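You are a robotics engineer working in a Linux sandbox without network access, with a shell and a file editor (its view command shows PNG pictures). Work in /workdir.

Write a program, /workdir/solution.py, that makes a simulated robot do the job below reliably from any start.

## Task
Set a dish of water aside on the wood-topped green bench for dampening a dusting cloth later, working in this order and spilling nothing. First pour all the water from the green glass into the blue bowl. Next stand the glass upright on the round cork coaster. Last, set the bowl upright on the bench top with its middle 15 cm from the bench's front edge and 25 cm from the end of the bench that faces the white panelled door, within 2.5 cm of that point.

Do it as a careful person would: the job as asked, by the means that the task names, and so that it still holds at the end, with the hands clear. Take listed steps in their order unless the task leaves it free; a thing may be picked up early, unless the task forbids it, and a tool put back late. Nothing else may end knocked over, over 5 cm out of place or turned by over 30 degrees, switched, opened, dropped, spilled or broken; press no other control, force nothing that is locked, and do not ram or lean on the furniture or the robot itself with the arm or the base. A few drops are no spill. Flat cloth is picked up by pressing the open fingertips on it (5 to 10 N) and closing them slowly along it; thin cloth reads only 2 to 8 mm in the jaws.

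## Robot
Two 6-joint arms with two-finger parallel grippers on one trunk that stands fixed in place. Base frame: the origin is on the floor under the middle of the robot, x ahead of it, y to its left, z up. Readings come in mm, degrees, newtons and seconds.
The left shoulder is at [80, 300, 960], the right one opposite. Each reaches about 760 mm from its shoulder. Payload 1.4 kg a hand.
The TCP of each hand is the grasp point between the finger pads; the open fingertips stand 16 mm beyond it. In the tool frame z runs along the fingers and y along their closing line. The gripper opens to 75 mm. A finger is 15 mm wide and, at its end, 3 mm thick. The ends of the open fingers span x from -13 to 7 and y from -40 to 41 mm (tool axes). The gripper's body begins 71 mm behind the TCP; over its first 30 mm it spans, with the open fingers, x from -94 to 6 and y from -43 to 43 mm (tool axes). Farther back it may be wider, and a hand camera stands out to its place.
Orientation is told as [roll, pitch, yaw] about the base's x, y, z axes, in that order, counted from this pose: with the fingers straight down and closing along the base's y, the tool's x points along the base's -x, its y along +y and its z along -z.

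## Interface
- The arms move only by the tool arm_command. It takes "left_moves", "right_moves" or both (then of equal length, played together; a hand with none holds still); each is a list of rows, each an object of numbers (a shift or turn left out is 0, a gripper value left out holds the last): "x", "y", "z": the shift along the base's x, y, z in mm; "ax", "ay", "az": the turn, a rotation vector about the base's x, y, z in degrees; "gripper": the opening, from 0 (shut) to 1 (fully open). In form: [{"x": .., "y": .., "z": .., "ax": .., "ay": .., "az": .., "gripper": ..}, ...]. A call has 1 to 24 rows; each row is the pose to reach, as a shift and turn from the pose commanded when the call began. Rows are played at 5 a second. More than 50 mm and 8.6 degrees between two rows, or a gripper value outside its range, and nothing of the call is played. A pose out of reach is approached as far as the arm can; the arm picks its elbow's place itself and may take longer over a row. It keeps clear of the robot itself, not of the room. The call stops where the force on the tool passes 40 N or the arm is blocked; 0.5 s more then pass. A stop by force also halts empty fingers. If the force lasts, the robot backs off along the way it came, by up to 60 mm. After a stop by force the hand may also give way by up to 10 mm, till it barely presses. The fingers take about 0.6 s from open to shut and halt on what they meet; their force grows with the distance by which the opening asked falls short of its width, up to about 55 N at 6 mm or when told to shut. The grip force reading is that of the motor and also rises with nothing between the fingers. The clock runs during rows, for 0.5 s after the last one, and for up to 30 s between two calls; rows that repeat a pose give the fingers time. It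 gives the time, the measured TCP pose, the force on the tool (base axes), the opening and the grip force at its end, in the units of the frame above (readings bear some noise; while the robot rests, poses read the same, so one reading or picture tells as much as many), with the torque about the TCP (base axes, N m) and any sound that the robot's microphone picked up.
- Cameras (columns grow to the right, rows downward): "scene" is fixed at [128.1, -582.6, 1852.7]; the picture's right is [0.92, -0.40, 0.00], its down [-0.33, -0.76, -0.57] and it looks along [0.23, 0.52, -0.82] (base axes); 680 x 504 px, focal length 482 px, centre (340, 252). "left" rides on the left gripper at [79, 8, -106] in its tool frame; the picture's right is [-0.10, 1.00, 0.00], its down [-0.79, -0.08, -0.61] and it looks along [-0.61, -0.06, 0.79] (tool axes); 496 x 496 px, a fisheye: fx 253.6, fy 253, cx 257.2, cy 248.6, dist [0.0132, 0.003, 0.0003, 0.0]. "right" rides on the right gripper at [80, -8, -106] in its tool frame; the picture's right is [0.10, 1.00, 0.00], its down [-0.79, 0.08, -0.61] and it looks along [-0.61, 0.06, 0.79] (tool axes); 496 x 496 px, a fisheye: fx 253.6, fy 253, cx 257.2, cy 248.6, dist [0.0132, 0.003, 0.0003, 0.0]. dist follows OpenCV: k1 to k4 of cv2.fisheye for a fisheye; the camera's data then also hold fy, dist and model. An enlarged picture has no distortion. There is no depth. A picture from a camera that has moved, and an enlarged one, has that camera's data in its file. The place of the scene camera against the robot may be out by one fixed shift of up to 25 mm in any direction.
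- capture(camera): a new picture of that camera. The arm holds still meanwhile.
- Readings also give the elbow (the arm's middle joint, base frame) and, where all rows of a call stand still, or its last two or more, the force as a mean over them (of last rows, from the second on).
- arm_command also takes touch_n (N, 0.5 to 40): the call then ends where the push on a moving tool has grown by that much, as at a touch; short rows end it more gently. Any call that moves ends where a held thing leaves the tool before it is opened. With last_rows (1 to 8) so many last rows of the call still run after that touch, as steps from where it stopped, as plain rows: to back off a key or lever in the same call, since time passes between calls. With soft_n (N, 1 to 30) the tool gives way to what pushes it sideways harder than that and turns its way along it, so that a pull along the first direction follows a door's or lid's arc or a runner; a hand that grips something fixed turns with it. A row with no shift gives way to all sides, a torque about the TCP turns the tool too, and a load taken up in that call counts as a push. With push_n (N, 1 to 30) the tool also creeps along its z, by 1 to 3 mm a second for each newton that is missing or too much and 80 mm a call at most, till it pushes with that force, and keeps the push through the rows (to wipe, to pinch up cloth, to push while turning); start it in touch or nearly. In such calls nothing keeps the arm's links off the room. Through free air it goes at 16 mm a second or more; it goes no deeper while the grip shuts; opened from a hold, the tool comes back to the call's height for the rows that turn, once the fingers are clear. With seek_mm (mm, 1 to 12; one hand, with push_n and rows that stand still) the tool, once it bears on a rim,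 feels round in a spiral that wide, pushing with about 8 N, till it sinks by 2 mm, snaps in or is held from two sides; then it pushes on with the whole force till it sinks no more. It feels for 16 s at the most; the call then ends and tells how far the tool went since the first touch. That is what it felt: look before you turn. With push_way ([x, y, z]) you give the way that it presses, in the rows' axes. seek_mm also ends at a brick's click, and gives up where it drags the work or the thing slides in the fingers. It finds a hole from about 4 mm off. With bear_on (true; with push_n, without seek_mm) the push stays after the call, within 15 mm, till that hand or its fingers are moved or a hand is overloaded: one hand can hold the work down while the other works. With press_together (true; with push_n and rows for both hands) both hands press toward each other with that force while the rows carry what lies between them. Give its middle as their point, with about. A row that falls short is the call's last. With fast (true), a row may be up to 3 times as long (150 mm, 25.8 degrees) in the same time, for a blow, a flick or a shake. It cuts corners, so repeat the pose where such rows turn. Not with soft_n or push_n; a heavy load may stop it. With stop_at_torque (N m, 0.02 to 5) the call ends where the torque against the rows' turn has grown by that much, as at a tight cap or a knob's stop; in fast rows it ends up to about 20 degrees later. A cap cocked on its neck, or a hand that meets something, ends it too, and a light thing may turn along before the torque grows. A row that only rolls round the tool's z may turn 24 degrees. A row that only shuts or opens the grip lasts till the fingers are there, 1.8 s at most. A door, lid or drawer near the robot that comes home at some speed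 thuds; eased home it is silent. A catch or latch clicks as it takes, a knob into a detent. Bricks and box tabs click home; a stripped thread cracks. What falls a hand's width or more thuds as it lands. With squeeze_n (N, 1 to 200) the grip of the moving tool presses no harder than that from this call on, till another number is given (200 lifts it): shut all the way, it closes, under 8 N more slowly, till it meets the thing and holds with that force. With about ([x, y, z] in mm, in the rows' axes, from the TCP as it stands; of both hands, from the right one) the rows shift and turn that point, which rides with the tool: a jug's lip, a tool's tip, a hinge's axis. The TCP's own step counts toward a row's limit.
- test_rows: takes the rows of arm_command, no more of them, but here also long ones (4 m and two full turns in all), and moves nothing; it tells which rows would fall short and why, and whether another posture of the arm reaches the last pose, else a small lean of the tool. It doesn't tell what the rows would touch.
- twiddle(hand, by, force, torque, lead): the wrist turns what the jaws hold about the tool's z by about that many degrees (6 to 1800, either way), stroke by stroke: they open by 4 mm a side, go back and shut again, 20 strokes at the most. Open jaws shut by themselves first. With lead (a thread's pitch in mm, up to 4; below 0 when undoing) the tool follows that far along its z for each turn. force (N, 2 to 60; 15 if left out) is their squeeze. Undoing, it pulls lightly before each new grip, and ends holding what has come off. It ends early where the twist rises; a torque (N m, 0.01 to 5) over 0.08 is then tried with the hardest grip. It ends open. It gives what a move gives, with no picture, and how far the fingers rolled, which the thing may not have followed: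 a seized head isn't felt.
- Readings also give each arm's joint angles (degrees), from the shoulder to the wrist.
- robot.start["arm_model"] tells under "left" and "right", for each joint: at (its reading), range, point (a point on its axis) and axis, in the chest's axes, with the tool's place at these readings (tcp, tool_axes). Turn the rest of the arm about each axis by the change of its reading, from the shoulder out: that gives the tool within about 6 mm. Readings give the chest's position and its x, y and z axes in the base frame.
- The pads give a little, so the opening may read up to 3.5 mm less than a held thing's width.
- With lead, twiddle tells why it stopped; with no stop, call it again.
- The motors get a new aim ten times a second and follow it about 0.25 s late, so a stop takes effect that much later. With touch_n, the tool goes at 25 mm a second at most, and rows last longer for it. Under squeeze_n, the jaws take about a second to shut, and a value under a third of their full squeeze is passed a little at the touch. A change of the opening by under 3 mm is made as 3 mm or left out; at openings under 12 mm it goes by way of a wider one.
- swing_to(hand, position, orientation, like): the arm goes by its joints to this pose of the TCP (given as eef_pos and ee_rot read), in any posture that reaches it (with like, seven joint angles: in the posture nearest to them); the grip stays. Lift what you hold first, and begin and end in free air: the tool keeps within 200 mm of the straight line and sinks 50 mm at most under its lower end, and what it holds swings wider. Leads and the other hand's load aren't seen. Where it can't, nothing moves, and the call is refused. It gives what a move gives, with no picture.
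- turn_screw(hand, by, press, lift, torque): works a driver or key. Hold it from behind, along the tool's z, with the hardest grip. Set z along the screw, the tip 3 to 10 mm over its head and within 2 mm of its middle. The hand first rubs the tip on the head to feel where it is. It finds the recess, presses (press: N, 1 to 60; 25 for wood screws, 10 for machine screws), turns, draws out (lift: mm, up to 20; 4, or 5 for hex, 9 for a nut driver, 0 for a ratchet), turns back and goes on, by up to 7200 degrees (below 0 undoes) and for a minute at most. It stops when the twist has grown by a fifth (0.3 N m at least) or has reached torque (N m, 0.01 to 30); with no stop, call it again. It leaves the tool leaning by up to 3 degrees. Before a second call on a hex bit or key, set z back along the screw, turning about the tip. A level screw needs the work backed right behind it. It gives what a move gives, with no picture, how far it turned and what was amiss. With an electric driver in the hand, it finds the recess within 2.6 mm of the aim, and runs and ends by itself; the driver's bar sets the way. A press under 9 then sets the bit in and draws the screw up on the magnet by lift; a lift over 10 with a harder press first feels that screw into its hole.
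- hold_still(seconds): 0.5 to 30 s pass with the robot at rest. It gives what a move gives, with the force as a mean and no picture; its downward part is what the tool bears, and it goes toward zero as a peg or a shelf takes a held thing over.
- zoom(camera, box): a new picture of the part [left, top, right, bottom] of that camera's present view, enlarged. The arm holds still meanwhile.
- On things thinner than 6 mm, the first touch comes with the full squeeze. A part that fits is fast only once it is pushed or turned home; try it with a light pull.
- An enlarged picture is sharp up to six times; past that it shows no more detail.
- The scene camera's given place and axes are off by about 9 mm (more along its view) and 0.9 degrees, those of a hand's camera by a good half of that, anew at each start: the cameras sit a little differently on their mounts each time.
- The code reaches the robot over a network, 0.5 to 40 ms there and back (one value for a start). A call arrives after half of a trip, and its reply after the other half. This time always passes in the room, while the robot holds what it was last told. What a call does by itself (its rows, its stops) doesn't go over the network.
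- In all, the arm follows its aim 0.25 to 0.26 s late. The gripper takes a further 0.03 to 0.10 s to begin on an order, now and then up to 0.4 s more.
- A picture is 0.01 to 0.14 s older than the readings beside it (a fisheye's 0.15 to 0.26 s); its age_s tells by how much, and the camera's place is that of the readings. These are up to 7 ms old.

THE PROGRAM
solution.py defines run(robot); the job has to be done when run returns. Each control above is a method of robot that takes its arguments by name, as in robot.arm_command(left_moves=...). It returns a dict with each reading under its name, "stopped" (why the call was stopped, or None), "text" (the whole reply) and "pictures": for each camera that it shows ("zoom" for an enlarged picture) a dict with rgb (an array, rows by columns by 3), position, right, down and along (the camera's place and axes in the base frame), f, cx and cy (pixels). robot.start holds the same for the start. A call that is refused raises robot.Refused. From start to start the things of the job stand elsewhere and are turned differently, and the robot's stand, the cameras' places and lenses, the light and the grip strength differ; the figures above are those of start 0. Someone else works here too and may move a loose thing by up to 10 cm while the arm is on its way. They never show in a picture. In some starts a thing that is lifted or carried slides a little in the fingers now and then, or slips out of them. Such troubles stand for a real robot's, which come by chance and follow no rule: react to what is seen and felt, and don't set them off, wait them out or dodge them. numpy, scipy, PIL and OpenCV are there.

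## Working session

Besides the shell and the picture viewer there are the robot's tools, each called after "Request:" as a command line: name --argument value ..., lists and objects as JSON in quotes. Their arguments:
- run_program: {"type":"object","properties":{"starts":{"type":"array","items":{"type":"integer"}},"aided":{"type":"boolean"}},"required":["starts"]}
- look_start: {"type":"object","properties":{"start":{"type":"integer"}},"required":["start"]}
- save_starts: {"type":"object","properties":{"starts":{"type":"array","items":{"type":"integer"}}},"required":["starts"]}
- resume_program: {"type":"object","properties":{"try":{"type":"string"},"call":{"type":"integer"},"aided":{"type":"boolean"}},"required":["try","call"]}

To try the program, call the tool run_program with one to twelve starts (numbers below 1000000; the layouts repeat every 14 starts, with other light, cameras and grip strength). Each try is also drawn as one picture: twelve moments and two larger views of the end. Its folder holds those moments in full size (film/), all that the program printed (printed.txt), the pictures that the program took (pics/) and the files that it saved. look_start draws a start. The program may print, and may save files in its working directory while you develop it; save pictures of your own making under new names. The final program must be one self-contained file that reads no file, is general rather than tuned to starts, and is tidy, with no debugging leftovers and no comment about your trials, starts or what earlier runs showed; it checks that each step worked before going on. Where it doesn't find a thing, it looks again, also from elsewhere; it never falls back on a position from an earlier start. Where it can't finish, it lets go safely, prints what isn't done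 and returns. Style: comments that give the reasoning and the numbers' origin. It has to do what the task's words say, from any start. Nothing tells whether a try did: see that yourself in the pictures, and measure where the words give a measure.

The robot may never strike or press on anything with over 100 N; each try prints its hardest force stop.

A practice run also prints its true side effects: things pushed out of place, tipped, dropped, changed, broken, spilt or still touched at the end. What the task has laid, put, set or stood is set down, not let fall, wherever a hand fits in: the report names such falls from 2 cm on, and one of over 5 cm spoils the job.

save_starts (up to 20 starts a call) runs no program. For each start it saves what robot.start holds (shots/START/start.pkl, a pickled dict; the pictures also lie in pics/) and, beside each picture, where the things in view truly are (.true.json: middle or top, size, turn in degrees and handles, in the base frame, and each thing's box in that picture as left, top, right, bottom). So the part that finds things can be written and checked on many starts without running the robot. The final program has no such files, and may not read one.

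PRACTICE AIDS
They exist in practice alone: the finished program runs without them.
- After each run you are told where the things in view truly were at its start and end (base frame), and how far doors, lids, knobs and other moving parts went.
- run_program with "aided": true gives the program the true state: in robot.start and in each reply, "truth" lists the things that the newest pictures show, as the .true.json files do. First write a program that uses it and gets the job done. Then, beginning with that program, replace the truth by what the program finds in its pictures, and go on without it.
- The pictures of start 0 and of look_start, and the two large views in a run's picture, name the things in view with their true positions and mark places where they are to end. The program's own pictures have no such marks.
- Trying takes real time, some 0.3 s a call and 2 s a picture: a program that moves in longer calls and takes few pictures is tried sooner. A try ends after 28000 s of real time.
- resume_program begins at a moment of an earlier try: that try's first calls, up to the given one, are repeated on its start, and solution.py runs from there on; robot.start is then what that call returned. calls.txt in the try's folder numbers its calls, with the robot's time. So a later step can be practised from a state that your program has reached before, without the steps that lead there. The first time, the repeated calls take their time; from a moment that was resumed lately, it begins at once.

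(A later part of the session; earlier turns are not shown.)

```bash
cd /workdir; cat src/b_arm.py
```

```text
# ---------------------------------------------------------------- the arms

# Link sizes and joint ranges of robot.start["arm_model"]. The joints are counted here as base
# yaw, shoulder, elbow, wrist pitch, wrist swing and roll, with the same signs for both arms.
UPPER_ARM = 264.0
FOREARM = np.array([245.0, 0.0, 60.0])
WRIST_LINK = 74.0
WRIST_TO_TCP = np.array([44.0, 0.0, 166.3])
JOINT_LOW = np.array([-140.0, -88.0, 14.0, -88.0, -88.0, -118.0])  # elbow 14 = stretched straight
JOINT_HIGH = np.array([140.0, 118.0, 175.0, 88.0, 88.0, 118.0])

# How far the joints trail their command: N m per radian under a load, and degrees by friction
# (about two thirds of the lag read in free moves, so that making up for it never overshoots).
STIFFNESS = np.array([80.0, 80.0, 80.0, 13.5, 11.0, 11.0])
FRICTION = np.array([0.2, 0.35, 0.55, 0.45, 0.3, 0.3])

ROW_MM, ROW_DEGREES, CALL_ROWS = 45.0, 8.0, 24  # just inside the limits of arm_command
JAW_MM = 75.0


class Posture:
    """Forward kinematics of one arm (side +1 left, -1 right) for any number of joint sets."""

    def __init__(self, side, q, shift=0.0):
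        yaw, lean, bend, pitch, swing, roll = np.moveaxis(np.asarray(q, float), -1, 0)
        self.side = side
        self.plane = about(2, yaw)
        self.shoulder = np.array([60.0, 300.0 * side, 960.0]) + shift + 20 * self.plane[..., 0]
        self.elbow = self.shoulder + UPPER_ARM * (self.plane @ about(1, lean))[..., 2]
        self.wrist = self.elbow + self.plane @ about(1, lean + bend - 90) @ FOREARM
        self.link = self.plane @ about(1, lean + bend + pitch - 90)
        self.knuckle = self.wrist + WRIST_LINK * self.link[..., 0]
        self.axes = self.link @ about(2, swing) @ tool_axes(0, 0) @ about(2, roll)
        self.tcp = self.knuckle + self.axes @ WRIST_TO_TCP

    def joints(self):
        """A point on each joint's axis, and that axis."""
        across = self.plane[..., 1]
        points = (self.shoulder - 20 * self.plane[..., 0], self.shoulder, self.elbow, self.wrist,
                  self.knuckle, self.knuckle)
        axes = (self.plane[..., 2], across, across, across, self.link[..., 2], self.axes[..., 2])
        return np.stack(points, -2), np.stack(axes, -2)

    def balls(self, width):
        """Middles and radii of balls that cover the hand (as in hand_balls) and then the arm."""
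        hand = hand_balls(self.side, width)
        links = [(self.knuckle + 60 * self.link[..., 2], 45), (self.wrist, 50), (self.elbow, 55)]
        links += [(self.wrist + k / 5 * (self.elbow - self.wrist), 44) for k in range(1, 5)]
        links += [(self.elbow + k / 4 * (self.shoulder - self.elbow), 48) for k in range(1, 5)]
        middles = [placed(self.tcp, self.axes, hand[:, :3]), np.stack([link[0] for link in links], -2)]
        return np.concatenate(middles, -2), np.r_[hand[:, 3], [link[1] for link in links]]


FINGER_BALLS, GRIPPER_BALLS, HAND_BALLS = 14, 27, 32  # the first so many balls of an arm


def hand_balls(side, width):
    """Rows of x, y, z, radius in the tool frame: the given sizes of the gripper, and its looks."""
    finger = [(-3, 2, 7, 10), (-10, 5, -10, 15), (-8, 10, -32, 16), (-35, 8, -30, 16),
              (-10, 14, -52, 17), (-42, 14, -52, 17), (-80, 14, -55, 17)]
    fingers = [(x, sign * (y + width / 2), z, radius) for sign in (1, -1) for x, y, z, radius in finger]
    rail = [(x, y, -78, 19) for x in (-8, -46, -84) for y in (-32, 0, 32)]
    motor = [(-44, 0, -115, 34), (-44, 0, -145, 34), (-44, 0, -175, 42), (-84, 0, -100, 22)]
    camera = [(x, 4 * side, -124, 12) for x in (5, 25, 45, 65)] + [(88, 8 * side, -120, 17)]
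    return np.array(fingers + rail + motor + camera, float)


def joints_for(side, tcp, axes):
    """Inverse kinematics, elbow up; NaN where a pose is too far away."""
    knuckle = tcp - axes @ WRIST_TO_TCP - np.array([60.0, 300.0 * side, 960.0])
    yaw = azimuth_of(knuckle)
    fingers = apply(about(2, -yaw), axes[..., 2])
    swing = np.degrees(np.arcsin(np.clip(fingers[..., 1], -1, 1)))
    dip = np.arctan2(-fingers[..., 2], fingers[..., 0])
    out = norm(knuckle[..., :2]) - WRIST_LINK * np.cos(dip) - 20
    up = knuckle[..., 2] + WRIST_LINK * np.sin(dip)
    span, fore = np.hypot(out, up), norm(FOREARM)
    with np.errstate(invalid="ignore"):
        lift = np.arccos((UPPER_ARM ** 2 + span ** 2 - fore ** 2) / (2 * UPPER_ARM * span))
        inner = np.arccos((UPPER_ARM ** 2 + fore ** 2 - span ** 2) / (2 * UPPER_ARM * fore))
    lean = 90 - np.degrees(np.arctan2(up, out) + lift)
    bend = 180 + np.degrees(math.atan2(FOREARM[2], FOREARM[0]) - inner)
    unrolled = tool_axes(yaw, np.degrees(dip))[..., 0]
    roll = np.degrees(np.arctan2(-np.sum(unrolled * axes[..., 1], -1), np.sum(unrolled * axes[..., 0], -1)))
    return np.stack(np.broadcast_arrays(yaw, lean, bend, np.degrees(dip) - lean - bend + 90, swing, roll), -1)


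def joint_room(q):
    """Degrees to the nearest end of a joint's range; negative for a pose that cannot be taken."""
    return np.nan_to_num(np.minimum(q - JOINT_LOW, JOINT_HIGH - q).min(-1), nan=-99)


def resample(side, path, step_mm, step_degrees):
    """A joint path cut into rows of even pace that start and end gently."""
    path = np.asarray(path, float)
    knots = np.arange(len(path))
    fine = np.linspace(0, knots[-1], 20 * knots[-1] + 1)
    dense = np.stack([np.interp(fine, knots, column) for column in path.T], -1)
    pose = Posture(side, dense)
    shift = norm(np.diff(pose.tcp, axis=0)) / step_mm
    twist = norm(turn_of(pose.axes[1:] @ pose.axes[:-1].transpose(0, 2, 1))) / step_degrees
    done = np.r_[0, np.cumsum(np.maximum(shift, twist) + 1e-9)]
    count = int(math.ceil(done[-1])) + 2
    pace = np.minimum(np.minimum(np.arange(1, count + 1), np.arange(count, 0, -1)), 3)
    marks = np.cumsum(pace) / pace.sum() * done[-1]
    return np.stack([np.interp(marks, done, column) for column in dense.T], -1)


class Link:
    """The robot, and its newest readings."""

    def __init__(self, robot):
        self.robot = robot
        self.readings = robot.start

    def call(self, name, **arguments):
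        reply = getattr(self.robot, name)(**arguments)
        if "left_eef_pos" in reply:
            self.readings = reply
        return reply


class Arm:
    """Moves one arm so that its readings, not just its commands, follow a path of joint angles."""

    def __init__(self, link, name):
        self.link, self.name = link, name
        self.side = 1 if name == "left" else -1
        self.commanded = self.pose
        self.weight = 0.0  # of what the hand carries ...
        self.weight_at = np.zeros(3)  # ... and where it acts, tool frame
        self.trim = np.zeros(6)  # joint lag that the sag model leaves unexplained
        self.offset, self.shift = np.zeros(6), np.zeros(3)  # true against read: joints, and the whole arm

    @property
    def pose(self):
        readings = self.link.readings
        axes = Rotation.from_euler("xyz", readings[self.name + "_ee_rot"], degrees=True).as_matrix()
        return np.array(readings[self.name + "_eef_pos"], float), axes @ FINGERS_DOWN

    @property
    def q(self):
        angles = np.array(self.link.readings[self.name + "_joint angles"], float)
        mirror = self.side
        return np.array([-mirror * angles[0], angles[1], angles[3], angles[4],
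                         mirror * (angles[5] - 90), -mirror * angles[6]])

    @property
    def width(self):
        return self.link.readings[self.name + "_gripper_width"]

    def posture(self, q=None):
        """Where the arm truly is at the joint readings q."""
        return Posture(self.side, (self.q if q is None else q) + self.offset, self.shift)

    def joints_for(self, tcp, axes):
        """The joint readings at which the tool truly has this pose."""
        return joints_for(self.side, tcp - self.shift, axes) - self.offset

    def sag(self, q):
        """Degrees by which each joint gives way per newton carried."""
        pose = Posture(self.side, q)
        points, axes = pose.joints()
        lever = ((pose.tcp + pose.axes @ self.weight_at)[..., None, :] - points) / 1000
        return np.degrees(np.sum(axes * np.cross(lever, -UP), -1) / STIFFNESS)

    def _call(self, name, **arguments):
        stopped = self.link.call(name, **arguments)["stopped"]
        if stopped:
            # The robot has moved its command to where the tool was then, so a load has sunk
            # since, and may have come to rest on something.
            self.commanded, self.trim, self.weight = None, np.zeros(6), 0.7 * self.weight
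            raise Interrupted(stopped)

    def _swing(self, q):
        """Rows count from the commanded pose; where that is not known, an absolute move sets it."""
        pose = Posture(self.side, q)
        angles = Rotation.from_matrix(pose.axes @ FINGERS_DOWN).as_euler("xyz", degrees=True)
        try:
            self._call("swing_to", hand=self.name, position=pose.tcp.tolist(), orientation=angles.tolist(),
                       like=list(self.link.readings[self.name + "_joint angles"]))
            self.commanded = pose.tcp, pose.axes
        except self.link.robot.Refused:
            self.commanded = self.pose

    def _command(self, targets):
        """Play commanded joint sets as rows, splitting any step that is too long for one row."""
        targets = np.clip(targets, JOINT_LOW + 0.5, JOINT_HIGH - 0.5)
        if self.commanded is None:
            self._swing(targets[0])
        poses = [self.commanded]
        for q in targets:
            pose = Posture(self.side, q)
            tcp, axes = poses[-1]
            shift, twist = pose.tcp - tcp, turn_of(pose.axes @ axes.T)
            parts = int(max(norm(shift) / ROW_MM, norm(twist) / ROW_DEGREES)) + 1
            poses += [(tcp + shift * k / parts, turn(twist * k / parts) @ axes) for k in range(1, parts + 1)]
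        for chunk in np.array_split(np.arange(1, len(poses)), math.ceil((len(poses) - 1) / CALL_ROWS)):
            tcp, axes = self.commanded
            rows = [dict(zip(("x", "y", "z", "ax", "ay", "az"),
                             np.r_[poses[k][0] - tcp, turn_of(poses[k][1] @ axes.T)].tolist())) for k in chunk]
            self._call("arm_command", **{self.name + "_moves": rows})
            self.commanded = poses[chunk[-1]]

    def play(self, rows, weight=None):
        """Follow joint sets, one a row, with the weight borne changing evenly to the one given."""
        rows = np.asarray(rows, float)
        weights = np.linspace(self.weight, self.weight if weight is None else weight, len(rows) + 1)[1:]
        sags = weights[:, None] * self.sag(rows)
        aims = rows - sags - self.trim
        lead, leads = np.zeros(6), []  # each joint is led by its friction while it moves
        for step in np.diff(np.vstack([self.q, rows]), axis=0):
            lead = np.clip(lead + 4 * step, -FRICTION, FRICTION)
            leads.append(lead)
        targets = aims + leads
        for piece in np.array_split(np.arange(len(rows)), math.ceil(len(rows) / (CALL_ROWS - 4))):
            last = piece[-1]
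            # At the end the lead comes off, or the joint would creep on. But a call that ends with
            # the tool truly 80 mm off its command counts as blocked; where the sag comes near to
            # that, the arm comes down from a little above, so that its friction bears half a newton.
            tail = [targets[last], aims[last]]
            if norm(Posture(self.side, aims[last]).tcp - self.posture(rows[last]).tcp) > 55:
                tail = aims[last] + np.outer([-2.5, -2.5, -0.5, 1.5], np.clip(sags[last], -FRICTION, FRICTION))
            self.weight = weights[last]
            self._command(np.vstack([targets[piece], tail]))

    def miss(self, q):
        """How far the tool is from the pose of q; a degree counts as 2 mm, as at the hand's camera."""
        pose, (tcp, axes) = Posture(self.side, q), self.pose
        return max(norm(pose.tcp - tcp), 2 * norm(turn_of(pose.axes @ axes.T)))

    def settle(self, q, within):
        for _ in range(3):
            if self.miss(q) <= within:
                return
            self.learn(q)
            self.play([q])

    def learn(self, q):
        """Take the lag behind q into account: first as a wrong weight, the rest joint by joint."""
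        lag = np.clip(self.q - q, -4, 4)
        if self.weight:
            sag = self.sag(q)
            extra = float(sag @ lag / (sag @ sag))
            self.weight = max(self.weight + extra, 0.1)
            lag = lag - extra * sag
        self.trim = np.clip(self.trim + 0.8 * lag, -2.5, 2.5)

    def move(self, path, step_mm=30, step_degrees=6, within=None):
        """Go along a joint path from where the arm is."""
        path = np.vstack([self.q, np.reshape(path, (-1, 6))])
        if not self.weight and np.abs(path[-1] - path[0]).max() > 20:
            self.trim = np.zeros(6)
        self.play(resample(self.side, path, step_mm, step_degrees))
        if within:
            self.settle(path[-1], within)

    def grip(self, width):
        self._call("arm_command", **{self.name + "_moves": [{"gripper": width / JAW_MM}] * 2})
```

```bash
cd /workdir; sed -n 1,330p src/c_sight.py
```

```text
# ---------------------------------------------------------------- what things look like

# The bench frame has its origin on the top at the front corner by the door, x to the wall and y
# along the front edge. The robot faces the bench, with the door to its right. Sizes of the
# furniture and of the things are measured from their outlines in pictures.
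BENCH_HEIGHT, BENCH_DEPTH, BENCH_SLAB = 900.0, 576.5, 30.0
WORK_LENGTH = 1150.0  # of the bench from the door end that is within the arms' reach
PRESS = np.array([[(180, 962, 0), (550, 1105, 22)],  # the can press that is fixed to it: corners of its board,
                  [(208, 987, 0), (550, 1085, 112)],  # its body
                  [(440, 987, 0), (550, 1085, 600)]], float)  # and its lever

# Straight stretches of an open finger's outline as its hand's camera sees it, tool frame.
FINGER_EDGES = np.array([[(-33.4, 37.5, -21.7), (-12.0, 37.5, 9.8)],
                         [(6.5, 39.9, 12.9), (6.5, 43.5, -7.6)],
                         [(6.5, 46.0, -16.3), (6.5, 56.6, -41.7)]])

# A tint is a set of weights on log red, green and blue that gives more inside an outline than
# outside it, and the pixels by which the blurred edge then reads too far in.
WOOD_TINT, FINGER_TINT = ((1.0, -1.0, 0.0), 0.4), ((-0.1, -0.1, -0.1), 0.0)
STRIPE = 11.0  # wider than the pale band round the bowl, which must not pass for its rim


class Thing:
    """A round thing, given as rings of (radius, height)."""

    def __init__(self, name, rings, tint, widths=None):
        self.name, self.rings, self.tint = name, np.array(rings, float), tint
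        self.widths = widths  # the least and the most that the fingers read when they hold it
        self.radius, self.height = self.rings.max(0)
        self.flat = self.height < 10
        self.holder = None  # the arm in whose tool frame its pose is kept, else the base frame
        self.rest = np.eye(3)  # its axes in that frame, but for a small estimated tilt
        self.known = False
        self.seen = self.missed = False  # in the last look: found; place in plain view but empty

    @property
    def lost(self):
        return self.missed and not self.seen

    def fits(self, width):
        return self.widths[0] < width < self.widths[1]

    def surface(self, count):
        return np.concatenate([radius * circle(count) + height * UP for radius, height in self.rings])

    def rim_points(self, feet, eye):
        """For many standing places at once, 24 points round the outline and the way out of it at each."""
        middles = feet + self.height / 2 * UP
        ray = unit(middles - eye)[:, None]
        side = unit(np.cross(ray, UP) + 1e-9)
        turns = circle(12) @ about(2, 15).T
        out = turns[:, :1] * side + turns[:, 1:2] * np.cross(side, ray)
        radial = out * [1, 1, 0]
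        rings = self.rings[np.argmax(out[..., 2:] * self.rings[:, 1] + norm(radial)[..., None] * self.rings[:, 0], -1)]
        points = feet[:, None] + rings[..., 1:] * UP + rings[..., :1] * unit(radial)
        points, out = (np.concatenate([a, (a + np.roll(a, 1, 1)) / 2], 1)
                       for a in (points, unit(radial if self.flat else out)))
        if self.flat:
            points = feet[:, None] + self.radius * unit(out) + self.height * UP
        return points, unit(out)

    def outline(self, eye, count=48):
        """Points evenly spread along the outline seen from eye, and its direction there; own frame."""
        points = self.surface(72)
        ahead = unit(points.mean(0) - eye)
        side = unit(np.cross(ahead, UP) + 1e-9)
        depth = np.maximum((points - eye) @ ahead, 1.0)
        flat = (points - eye) @ np.transpose([side, np.cross(ahead, side)]) / depth[:, None]
        hull = cv2.convexHull((1000 * flat).astype(np.float32), returnPoints=False)[:, 0]
        following = np.roll(hull, -1)
        done = np.r_[0, np.cumsum(norm(flat[following] - flat[hull]))]
        part, k = np.modf(np.interp((np.arange(count) + 0.5) / count * done[-1], done, np.arange(len(done))))
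        start, end = points[hull[k.astype(int)]], points[following[k.astype(int)]]
        return start + part[:, None] * (end - start), end - start


def outward(rays, directions, middle):
    """Unit vectors across an outline and across the rays to it, away from the body's middle."""
    normals = unit(np.cross(directions, rays))
    return -normals * np.sign(normals @ middle)[:, None]


def colour_maps(logs, wood):
    """How much each pixel looks like each thing, 0 to 1.

    Hues are log ratios counted from those of the bench's wood, which takes out the camera's
    colour cast. As (green/red, blue/green) they are about: glass (0.5, 0), bowl (0.55, 0.75),
    the can's print (1, 0.4), its lid and all that is grey (0.25, 0.35), cupboard (0.37, 0.3).
    Cork is barely yellower than the wood, but brighter, and is told by the step at its rim.
    """
    green, blue = logs[..., 1] - logs[..., 0] - wood[0], logs[..., 2] - logs[..., 1] - wood[1]
    return {"bench": ramp(green, 0.16, 0.06),
            "glass": ramp(green - blue, 0.1, 0.25) * ramp(blue, 0.32, 0.2),
            "bowl": ramp(blue, 0.42, 0.58) * ramp(green, 0.1, 0.3),
            "can": ramp(blue, 0.15, 0.25) * ramp(blue, 0.6, 0.5) * (0.8 + 0.2 * ramp(green, 0.45, 0.7)),
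            "coaster": (logs[..., 1] + 2 * np.clip(green, -0.1, 0.08)) / 0.15}


class View:
    """One picture, with its lens."""

    def __init__(self, camera, picture, wood=None):
        self.camera = camera
        self.origin = np.array(picture["position"], float)
        self.axes = Rotation.from_matrix(np.transpose([picture[k] for k in ("right", "down", "along")])).as_matrix()
        self.focus = np.array([picture["f"], picture.get("fy", picture["f"])])
        self.centre = np.array([picture["cx"], picture["cy"]])
        self.bend = picture["dist"] if picture.get("model") == "fisheye" else None
        # The blur takes out the grain, and the 4 keeps the logarithms of dark pixels tame.
        self.colour = cv2.GaussianBlur(picture["rgb"].astype(np.float32), (0, 0), 0.7) + 4
        if self.bend is not None:
            rows, columns = np.indices(self.colour.shape[:2])
            self.colour[np.hypot(columns - self.centre[0], rows - self.centre[1]) > 280] = np.nan  # unlit corners
        logs = np.log(self.colour)
        if wood is None:  # the bench is the reddest wide surface in the room
            hues = np.diff(logs[np.isfinite(logs[..., 0])], axis=-1)
            wood = np.median(hues[hues[:, 0] < np.percentile(hues[:, 0], 4) + 0.06], 0).astype(np.float32)
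        self.wood = wood
        self.maps = colour_maps(logs, wood)

    def pixels(self, rays):
        across, depth = rays[..., :2], rays[..., 2:]
        if self.bend is None:
            return self.centre + self.focus * across / np.maximum(depth, 1e-3 * norm(rays)[..., None])
        radius = norm(across)[..., None] + 1e-12
        angle = np.arctan2(radius, depth)
        return self.centre + self.focus * across / radius * angle * np.polyval([*self.bend[::-1], 1], angle ** 2)

    def sample(self, image, rays):
        """Values of an image along rays given as a table; NaN outside the picture."""
        return cv2.remap(image, self.pixels(rays).astype(np.float32), None, cv2.INTER_LINEAR,
                         borderMode=cv2.BORDER_CONSTANT, borderValue=(np.nan,) * 4)

    def edges(self, rays, normals, spans, tint, gap):
        """Pixels outward along each normal to where the tint steps down, not to come back within
        a gap of so many pixels; NaN where it doesn't."""
        half, more = int(2 * spans.max()) + 7, int(2 * gap)
        offsets = np.arange(-half, half + 1 + more) / 2
        angles = offsets[:, None] / self.focus[0]
        colours = self.sample(self.colour, rays[:, None] * np.cos(angles) + normals[:, None] * np.sin(angles))
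        values = np.log(colours) @ tint[0]
        beyond = np.fmax.reduce(sliding_window_view(values[:, 10:-2], more + 1, 1), -1)
        places = offsets[6:2 * half - 5]
        steps = np.nan_to_num(values[:, 2:len(places) + 2] - beyond)
        nearness = np.exp(-(places / spans[:, None]) ** 2) * (np.abs(places) <= spans[:, None])
        rows, best = np.arange(len(rays)), np.argmax(steps * nearness, 1)
        # Colours mix linearly across a blurred edge, so the share of the inner one places it finely.
        window = colours[rows[:, None], best[:, None] + np.arange(13)]
        window = window - window[:, -1:]
        share = np.sum(window * window[:, :1], -1) / (np.sum(window[:, :1] ** 2, -1) + 1e-6)
        found = places[best] + (np.clip(share, 0, 1).sum(1) - 6.5) / 2 + tint[1]
        return np.where(steps[rows, best] > 0.07, found, np.nan)


# ---------------------------------------------------------------- where things are

class Belief:
    """A joint Gaussian estimate of named groups of numbers."""

    def __init__(self):
        self.mean, self.cov, self.index = np.zeros(0), np.zeros((0, 0)), {}

    def copy(self):
        twin = Belief()
        twin.mean, twin.cov, twin.index = self.mean.copy(), self.cov.copy(), self.index
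        return twin

    def reset(self, name, mean, sigma):
        if name not in self.index:
            self.index[name] = np.arange(len(sigma)) + len(self.mean)
            self.mean, self.cov = np.pad(self.mean, (0, len(sigma))), np.pad(self.cov, (0, len(sigma)))
        i = self.index[name]
        self.mean[i] = mean
        self.cov[i] = self.cov[:, i] = 0
        self.blur(name, sigma)

    def blur(self, name, sigma):
        """Allow for changes: one spread for each number, or rows of numbers that change together."""
        changes = np.diag(sigma) if np.ndim(sigma) == 1 else sigma
        self.cov[np.ix_(self.index[name], self.index[name])] += changes.T @ changes

    def given(self, slopes, values, weights):
        """The estimate after measurements values = slopes @ numbers, and how badly they fit it."""
        known = np.linalg.inv(self.cov)
        surprise = values - slopes @ self.mean
        after = self.copy()
        after.cov = np.linalg.inv(known + (slopes.T * weights) @ slopes)
        step = after.cov @ (slopes.T @ (weights * surprise))
        after.mean += step
        return after, step @ known @ step + weights @ (surprise - slopes @ step) ** 2


# Spreads of a thing's foot (x, y, z) and tilt (two angles): as a search places it, and of a change.
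STANDING_FOUND, STANDING_MOVED = np.array([6, 6, 0.3, 0.05, 0.05]), np.array([50, 50, 0.3, 0.05, 0.05])
HELD_FOUND = np.array([2, 3, 2, 1.5, 1.5])
OUTLINE_BIAS = 1.0  # pixels


class World:
    """Keeps one estimate of the bench, the things, the cameras' mounts and the arms' errors.

    An arm's readings are off by some degrees in each joint and by a shift of the whole arm.
    The bench's edges and the things' outlines, seen from several postures, tell these errors,
    and the fingers' outlines tell how each camera sits on its hand.
    """

    def __init__(self, link, arms):
        self.link, self.arms = link, {arm.name: arm for arm in arms}
        self.glass = Thing("glass", [(27.7, -1), (33.9, 131)], ((-1.0, 1.4, -0.4), 0.9), (56, 69))
        self.bowl = Thing("bowl", [(29, 0), (42, 12), (54, 22), (57, 32), (65.2, 63)],
                          ((-0.5, 0.0, 0.5), 0.45), (1.5, 16))
        self.can = Thing("can", [(31.6, 7), (32.7, 105), (26.7, 123)], ((-1.0, 1.0, 0.0), 0.0))
        self.coaster = Thing("coaster", [(48, 5.5)], ((-1.0, 2.0, 0.0), 0.5))
        self.things = [self.glass, self.bowl, self.can, self.coaster]
        self.front_known = self.end_known = False
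        self.wood, self.mounts, self.last_q = {}, {}, {}
        self.belief = Belief()
        self.belief.reset("bench", (300, -450, 0), (200, 200, 1))  # front (as near as can be), end, yaw
        self.belief.reset("scene", 0, (15, 15, 15, 0.8, 0.8, 0.8))  # shift, turn
        for arm in arms:
            (tcp, axes), view = arm.pose, View(arm.name, link.robot.start["pictures"][arm.name])
            self.mounts[arm.name] = (view.origin - tcp) @ axes, axes.T @ view.axes
            self.last_q[arm.name] = arm.q
            self.belief.reset(arm.name, 0, (0.7, 0.6, 0.7, 3, 2, 2.5, 12, 6, 5))  # joints, shift
            self.belief.reset(arm.name + " camera", 0, (5, 5, 5, 0.4, 0.4, 0.4))
        for thing in self.things:
            self.belief.reset(thing.name, 0, STANDING_MOVED)

    # Frames are (origin, axes), worked out for the estimate or for a whole table of its variants.

    def numbers(self, name, state=None):
        return (self.belief.mean if state is None else state)[..., self.belief.index[name]]

    def frame(self, body, state=None):
        """Of the bench, a tool or a thing."""
        numbers = self.numbers(body if isinstance(body, str) else body.name, state)
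        if body == "bench":
            return numbers * [1, 1, 0] + BENCH_HEIGHT * UP, about(2, numbers[..., 2])
        if isinstance(body, Arm):
            posture = Posture(body.side, body.q + numbers[..., :6], numbers[..., 6:])
            return posture.tcp, posture.axes
        foot, axes = self.own_pose(body, state)
        if body.holder:
            tcp, tool = self.frame(body.holder, state)
            return tcp + apply(tool, foot), tool @ axes
        return foot, axes

    def own_pose(self, thing, state=None):
        numbers = self.numbers(thing.name, state)
        return numbers[..., :3], thing.rest @ about(0, numbers[..., 3]) @ about(1, numbers[..., 4])

    def foot(self, thing):
        return self.frame(thing)[0].copy()

    def in_bench(self, points):
        origin, axes = self.frame("bench")
        return (points - origin) @ axes

    def on_bench(self, x, y):
        origin, axes = self.frame("bench")
        return origin + np.multiply.outer(x, axes[:, 0]) + np.multiply.outer(y, axes[:, 1])

    def ground(self, points):
        """The points dropped onto the bench, or onto the coaster where that lies under them."""
        points = np.array(points, float)
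        on_coaster = self.coaster.known & (norm((points - self.foot(self.coaster))[..., :2]) < self.coaster.radius)
        points[..., 2] = BENCH_HEIGHT + self.coaster.height * on_coaster
        return points

    def camera(self, view, state=None):
        if view.camera == "scene":
            numbers = self.numbers("scene", state)
            return view.origin + numbers[..., :3], turn(numbers[..., 3:]) @ view.axes
        numbers = self.numbers(view.camera + " camera", state)
        (tcp, tool), (place, axes) = self.frame(self.arms[view.camera], state), self.mounts[view.camera]
        return tcp + apply(tool, place + numbers[..., :3]), tool @ turn(numbers[..., 3:]) @ axes

    def rays(self, view, points):
        origin, axes = self.camera(view)
        return (points - origin) @ axes

    def attach(self, thing, arm, spin):
        """From now on the thing rides with this arm's tool; its own x now heads toward spin."""
        foot, (tcp, tool) = self.foot(thing), self.frame(arm)
        thing.holder, thing.rest = arm, tool.T @ about(2, spin)
        self.belief.reset(thing.name, np.r_[(foot - tcp) @ tool, 0, 0], HELD_FOUND)

    def slips(self, thing):
        """How a held thing may shift between two looks: by 2.5 degrees about the pads, and by a mm or two."""
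        foot, rest = self.own_pose(thing)
        swivel = 2.5 * np.r_[np.radians([foot[2], 0, -foot[0]]), rest[1, :2]]
        return np.array([swivel, np.r_[2 * rest[:, 2], 0, 0], *np.diag([0.7, 0.3, 0.7, 0.3, 0.3])])

    def detach(self, thing):
        """From now on the thing stands where it is."""
        foot = self.ground(self.foot(thing))
        thing.holder, thing.rest = None, np.eye(3)
        self.belief.reset(thing.name, np.r_[foot, 0, 0], STANDING_FOUND)

    def look(self, *cameras):
        """Take a picture with each camera and bring the estimate up to date."""
        for thing in self.things:
            thing.seen = thing.missed = False
            if thing.holder:
                self.belief.blur(thing.name, self.slips(thing))
        for arm in self.arms.values():
            # Play and bending change the errors a little from one posture to the next.
            change = min(np.abs(arm.q - self.last_q[arm.name]).max() / 30, 1) ** 0.5
            self.belief.blur(arm.name, change * np.array([0.05, 0.05, 0.05, 0.15, 0.15, 0.15, 0.5, 0.5, 0.5]))
            self.last_q[arm.name] = arm.q
        for camera in cameras:
            view = View(camera, self.link.call("capture", camera=camera)["pictures"][camera], self.wood.get(camera))
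            self.wood[camera] = view.wood
            self.study(view)
        for arm in self.arms.values():
            arm.offset, arm.shift = np.split(self.numbers(arm.name), [6])

    def study(self, view):
        if not self.front_known:
            self.front_known = view.camera == "scene" and self.find_bench_edge(view, 0)
            if not self.front_known:
                return
        for thing in self.things:  # blur and contrast make a whole outline read too wide or too narrow
            self.belief.reset(thing.name + " outline", 0, [OUTLINE_BIAS])
        prior = self.belief.copy()
        self.fit(view, [], prior)
        if not self.end_known and self.find_bench_edge(view, 1):
            self.end_known = True
            prior.mean[prior.index["bench"][1]] = self.numbers("bench")[1]
```

```bash
cd /workdir; sed -n 330,570p src/c_sight.py
```

```text
            prior.mean[prior.index["bench"][1]] = self.numbers("bench")[1]
        new = [thing for thing in self.things if not thing.known]
        found = [thing for thing in self.things if self.search(view, thing, prior)]

        def loosened(things):
            belief = prior.copy()
            for thing in things:
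                belief.blur(thing.name, 6 * self.slips(thing) if thing.holder else STANDING_MOVED)
            return belief

        while True:
            # Every thing is first fitted as if it had been moved, so that a move cannot mislead the
            # fit. Then only those count as moved that the picture cannot be explained without:
            # chance lowers the misfit by 15 less than once in a hundred times.
            measured, support = self.fit(view, found, loosened(found))
            moved = [thing for thing in found if thing in new]
            while len(moved) < len(found):
                misfit = {thing: loosened(moved + [thing]).given(*measured)[1] for thing in found if thing not in moved}
                suspect = min(misfit, key=misfit.get)
                if loosened(moved).given(*measured)[1] - misfit[suspect] < 15:
                    break
                moved.append(suspect)
            self.stats = support, list(moved)
            # A new place is believed only where half the outline lies on the picture's edges; of a
            # held thing, the hand hides much.
            doubtful = [thing for thing in moved if support[thing] < (0.3 if thing.holder else 0.5)]
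            if not doubtful:
                break
            for thing in doubtful:
                found.remove(thing)
                thing.known = thing not in new
        self.belief = loosened(moved).given(*measured)[0]
        self.fit(view, found, loosened(moved), slacks=[0])
        for thing in found:
            thing.seen = True
            if not (thing.holder or thing.flat):
                self.belief.mean[self.belief.index[thing.name][:3]] = self.ground(self.foot(thing))

    def find_bench_edge(self, view, which):
        """Scan for the front edge (0) or the end (1): the line with wood on its inner side only."""
        shifts = np.arange(-300, 300, 5.0)[:, None]
        along = np.arange(30, (WORK_LENGTH, BENCH_DEPTH - 100)[which], 10.0)
        depths, sides = self.depths(view), []
        for inward in (15, -20):
            place = (shifts + inward, along)
            rays = self.rays(view, self.on_bench(*np.broadcast_arrays(*(place[::-1] if which else place))))
            sides.append(np.where(view.sample(depths, rays) > norm(rays), view.sample(view.maps["bench"], rays), np.nan))
        # The arms may hide most of it, but the 150 mm asked for are more than a thing is wide.
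        steps = sides[0] - sides[1]
        score = np.nansum(steps, 1) / np.maximum(np.isfinite(steps).sum(1), 30)
        if score.max() < 0.5:
            return False
        numbers = self.numbers("bench")
        numbers[which] += shifts[score > 0.9 * score.max()].mean()
        self.belief.mean[self.belief.index["bench"]] = numbers
        return True

    def depths(self, view, but=None):
        """For each pixel, how far away the robot or a thing other than but hides what lies behind."""
        outlines = []
        for arm in self.arms.values():
            middles, radii = Posture(arm.side, arm.q + self.numbers(arm.name)[:6], self.numbers(arm.name)[6:]).balls(arm.width)
            own = arm.name == view.camera
            rays, radii = self.rays(view, middles[:GRIPPER_BALLS if own else None]), radii[:GRIPPER_BALLS if own else None]
            ahead = unit(rays)[:, None]
            side = unit(np.cross(ahead, [0.1, 1, 0]))
            rims = circle(12)[:, :1] * side + circle(12)[:, 1:2] * np.cross(ahead, side)
            outlines += zip(norm(rays) * (not own), rays[:, None] + rims * (radii[:, None, None] + 3 * (not own)))
        for thing in self.things:
            if thing.known and thing is not but and not thing.flat:
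                rays = self.rays(view, placed(*self.frame(thing), thing.surface(16) * [1.08, 1.08, 1.03]))
                outlines.append((norm(rays.mean(0)), rays))
        if but is self.bowl and not but.holder:  # the press is as blue, so what lies before it is left out too
            for low, high in PRESS[1:]:
                points = grid(*np.linspace(low - 15, high + 15, 4).T)
                outlines.append((0, self.rays(view, placed(*self.frame("bench"), points))))
        depths = np.full(view.colour.shape[:2], 1e4, np.float32)
        for depth, rays in sorted(outlines, key=lambda outline: -outline[0]):
            if unit(rays)[:, 2].min() > -0.2:
                cv2.fillConvexPoly(depths, cv2.convexHull(view.pixels(rays).round().astype(np.int32)), depth)
        return depths

    def likeness(self, view, thing, feet, depths):
        """For each place, the step in the thing's colour across its outline, and the share of it in view."""
        eye = self.camera(view)[0]
        points, out = thing.rim_points(feet, eye)
        distance = norm(feet + thing.height / 2 * UP - eye)[:, None]

        def colour(outward):
            rays = self.rays(view, points + outward * out)
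            return np.where(view.sample(depths, rays) > distance, view.sample(view.maps[thing.name], rays), np.nan)

        # Inside it is tried at two depths, since one may fall on a stripe or a highlight.
        steps = np.clip(colour(-4) - colour(4) if thing.flat else np.fmax(colour(-6), colour(-17)) - colour(8), -1, 1)
        share = np.isfinite(steps).mean(1)
        # A small visible part proves little, however well it fits.
        return np.nansum(steps, 1) / steps.shape[1] / np.maximum(share, 0.8 if thing.flat else 0.6), share

    def search(self, view, thing, prior):
        """Try the thing at all places where it may be by now, and start its fit from the best."""
        if thing.holder:
            if thing.holder.name == view.camera:
                self.search_in_hand(view, thing)
            return True
        foot, eye = self.foot(thing), self.camera(view)[0]
        if thing.known and norm(eye - foot) > 300 + 1.5 * (eye - foot)[2]:
            return False  # from low down and far off, a pixel's error would pass for a move
        pitch = 4 if thing.flat else 8
        if thing.known:  # someone may move it by 100 mm, and the view may be off by some more
            offsets = grid(*[np.arange(-128, 129, pitch)] * 2)
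            feet = foot + np.pad(offsets[norm(offsets) <= 128], ((0, 0), (0, 1)))
        else:
            feet = self.on_bench(*grid(np.arange(20, BENCH_DEPTH - 20, pitch), np.arange(20, WORK_LENGTH, pitch)).T)
        places = self.in_bench(feet)
        feet = feet[(places[:, 0] > 10) & (to_box(places, PRESS[0]) > thing.rings[0, 0] - 8)]
        if not len(feet):
            return False
        if not thing.flat:
            feet = self.ground(feet)
        depths = self.depths(view, thing)
        score, share = np.concatenate([self.likeness(view, thing, feet[k:k + 4000], depths)
                                       for k in range(0, len(feet), 4000)], 1)
        if thing.flat:  # from low down or far off it is a mere line that the wood's grain can mimic
            steep = (eye - feet)[:, 2] / norm(eye - feet)
            clear = (steep > 0.3) & (steep * view.focus[0] * 2 * thing.radius / norm(eye - feet) > 14)
            score, share = score * clear, share * clear
        self.debug = (feet, score, share)
        # A thing in plain view scores 0.7 to 1, chance patterns up to 0.6. At its old place less
        # will do, and the better that place fits, or the less of it shows, the more another needs.
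        distance = norm(feet - foot)
        best, stay, same = np.argmax(score), np.argmax(score - 9 * (distance > 20)), np.argmin(distance)
        shown = share[same] if thing.known else 0
        thing.missed |= shown > 0.7 and score[stay] < 0.25
        if score[best] < 0.5 + 0.45 * max(score[stay] * thing.known, (1 - shown) / 2):
            best = stay
            if not thing.known or score[stay] < 0.4:
                return False
        if thing.known and score[same] > 0.88 * score[best]:
            self.belief.blur(thing.name, STANDING_FOUND / 2)
            return True
        near = (score > 0.9 * score[best]) & (norm(feet - feet[best]) < 30)
        self.belief.reset(thing.name, np.r_[feet[near, :2].mean(0), feet[best, 2], 0, 0], STANDING_FOUND)
        if thing.known:
            prior.mean[prior.index[thing.name][2]] = feet[best, 2]
        else:
            prior.reset(thing.name, self.numbers(thing.name), STANDING_FOUND)
        thing.known = True
        return True

    def search_in_hand(self, view, thing):
        """Between two flat pads a thing can slide along its own axis and swivel about theirs."""
        foot, rest = self.own_pose(thing)
        (eye, camera), (tcp, tool) = self.camera(view), self.frame(thing.holder)
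        eye, camera = (eye - tcp) @ tool, tool.T @ camera
        slides, swivels = grid(np.arange(-9, 37, 3), np.arange(-21, 22, 3)).T
        feet, rests = apply(about(1, swivels), foot - np.outer(slides, rest[:, 2])), about(1, swivels) @ rest
        rays, normals = [], []
        for origin, axes in zip(feet, rests):
            points, directions = thing.outline((eye - origin) @ axes)
            origin, axes = (origin - eye) @ camera, camera.T @ axes
            rays.append(unit(placed(origin, axes, points)))
            normals.append(outward(rays[-1], directions @ axes.T, origin + axes[:, 2] * thing.height / 2))
        gap = STRIPE * view.focus[0] / norm(eye) * (thing is self.bowl)
        offsets = view.edges(np.vstack(rays), np.vstack(normals), np.array([5.0]), thing.tint, gap)
        hits = (np.abs(offsets.reshape(len(feet), -1)) < 4) & (view.sample(self.depths(view, thing), np.array(rays)) > 0)
        # Of poses that fit alike, the least changed one wins.
        best = np.argmax(hits.mean(1) - 0.002 * np.hypot(slides, swivels))
        self.tried = slides, swivels, hits.mean(1), best
        tilt = rests[best, :, 2] @ thing.rest
        angles = -math.degrees(math.atan2(tilt[1], tilt[2])), math.degrees(math.asin(tilt[0]))
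        self.belief.mean[self.belief.index[thing.name]] = np.r_[feet[best], angles]

    def outlines(self, view, things):
        """Edges to look for: body, points and directions in its frame, a point inside it, tint."""
        eye = self.camera(view)[0]
        over = self.in_bench(eye)
        # An edge that the camera sees from outside the bench shows the slab's lower rim.
        front, end = -BENCH_SLAB * (over[0] < 0), -BENCH_SLAB * (over[1] < 0)
        first = 20 if self.end_known else 250
        lines = [((0, first, front), (0, WORK_LENGTH, front))]
        if self.end_known:
            lines.append(((20, 0, end), (BENCH_DEPTH - 100, 0, end)))
        if view.camera != "scene":  # from above, a shelf hides the back edge
            lines.append(((BENCH_DEPTH, first, 0), (BENCH_DEPTH, 900, 0)))
        for start, stop in np.array(lines, float):
            yield "bench", np.linspace(start, stop, 40), stop - start, np.array([BENCH_DEPTH / 2, 500, 0]), WOOD_TINT
        arm = self.arms.get(view.camera)
        if arm and arm.width > JAW_MM - 0.3 and not any(thing.holder for thing in self.things):
            for mirror in ([1, 1, 1], [1, -1, 1]):
                starts, stops = FINGER_EDGES[:, 0] * mirror, FINGER_EDGES[:, 1] * mirror
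                yield (arm, np.linspace(starts, stops, 6).reshape(-1, 3), np.tile(stops - starts, (6, 1)),
                       np.array([-8.0, 44, -25]) * mirror, FINGER_TINT)
        for thing in things:
            foot, axes = self.frame(thing)
            yield (thing, *thing.outline((eye - foot) @ axes), thing.rings[:, 1].mean() * UP, thing.tint)

    def fit(self, view, things, prior, slacks=(12, 8, 4, 2, 0)):
        """Pull the outlines onto the picture's edges, searching only as far as the estimate is unsure.

        Gives the measurements, and for each outline the share of it that has an edge close by.
        """
        depths = {body: self.depths(view, body) for body in ["bench"] + things}
        self.edges, support = {}, {}
        for slack in slacks:  # pixels by which an edge may lie off without being taken for a stray one
            mean = self.belief.mean
            variants = np.vstack([mean, mean + 1e-3 * np.eye(len(mean))])
            eyes, cameras = self.camera(view, variants)
            found = []
            for body, points, directions, inside, tint in self.outlines(view, things):
                origins, axes = self.frame(body, variants)
                origins, axes = apply(cameras.transpose(0, 2, 1), origins - eyes), cameras.transpose(0, 2, 1) @ axes
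                rays = placed(origins, axes, points)
                distance, middle, rays = norm(rays[0]), origins[0] + axes[0] @ inside, unit(rays)
                normals = outward(rays[0], directions @ axes[0].T, middle)
                slopes = np.sum((rays[1:] - rays[0]) * normals, -1).T * view.focus[0] / 1e-3
                bias = self.belief.index[body.name + " outline"] if body in things else []
                slopes[:, bias] = 1
                unsure = np.sqrt(np.sum(slopes @ self.belief.cov * slopes, 1))
                gap = STRIPE * view.focus[0] / distance.min() * (body is self.bowl)
                offsets = view.edges(rays[0], normals, np.clip(3 * unsure, 3, 40), tint, gap) - mean[bias].sum()
                use = np.isfinite(offsets)
                if not isinstance(body, Arm):
                    use &= view.sample(depths[body], rays[:1])[0] > (distance if body == "bench" else norm(middle))
                # An edge is good to half a pixel and half a millimetre, but to several near the
                # bowl's foot, where the glaze mirrors the wood. Neighbours err alike, so a whole
                # outline counts as eight points.
                rough = 0.5 + 4 * (body is self.bowl) * ramp(points[:, 2], 35, 15)
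                scatter = np.hypot(0.5, rough * view.focus[0] / distance)
                support[body] = np.mean(use & (np.abs(offsets) < 2.5 * scatter))
                scatter = np.maximum(scatter, np.minimum(unsure, slack))
                found.append(np.c_[slopes, offsets + slopes @ mean, scatter, np.full(len(use), 8 / len(use))][use])
                self.edges[len(found)] = (body, rays[0][use], normals[use], offsets[use], points[use])
            found = np.vstack(found)
            slopes, (values, scatter, worth) = found[:, :-3], found[:, -3:].T
            for _ in range(4):  # stray edges lose their say
                weights = worth / (scatter ** 2 + (values - slopes @ self.belief.mean) ** 2 / 2)
                weights *= weights * scatter ** 2 / worth
                self.belief = prior.given(slopes, values, weights)[0]
        return (slopes, values, weights), support
```

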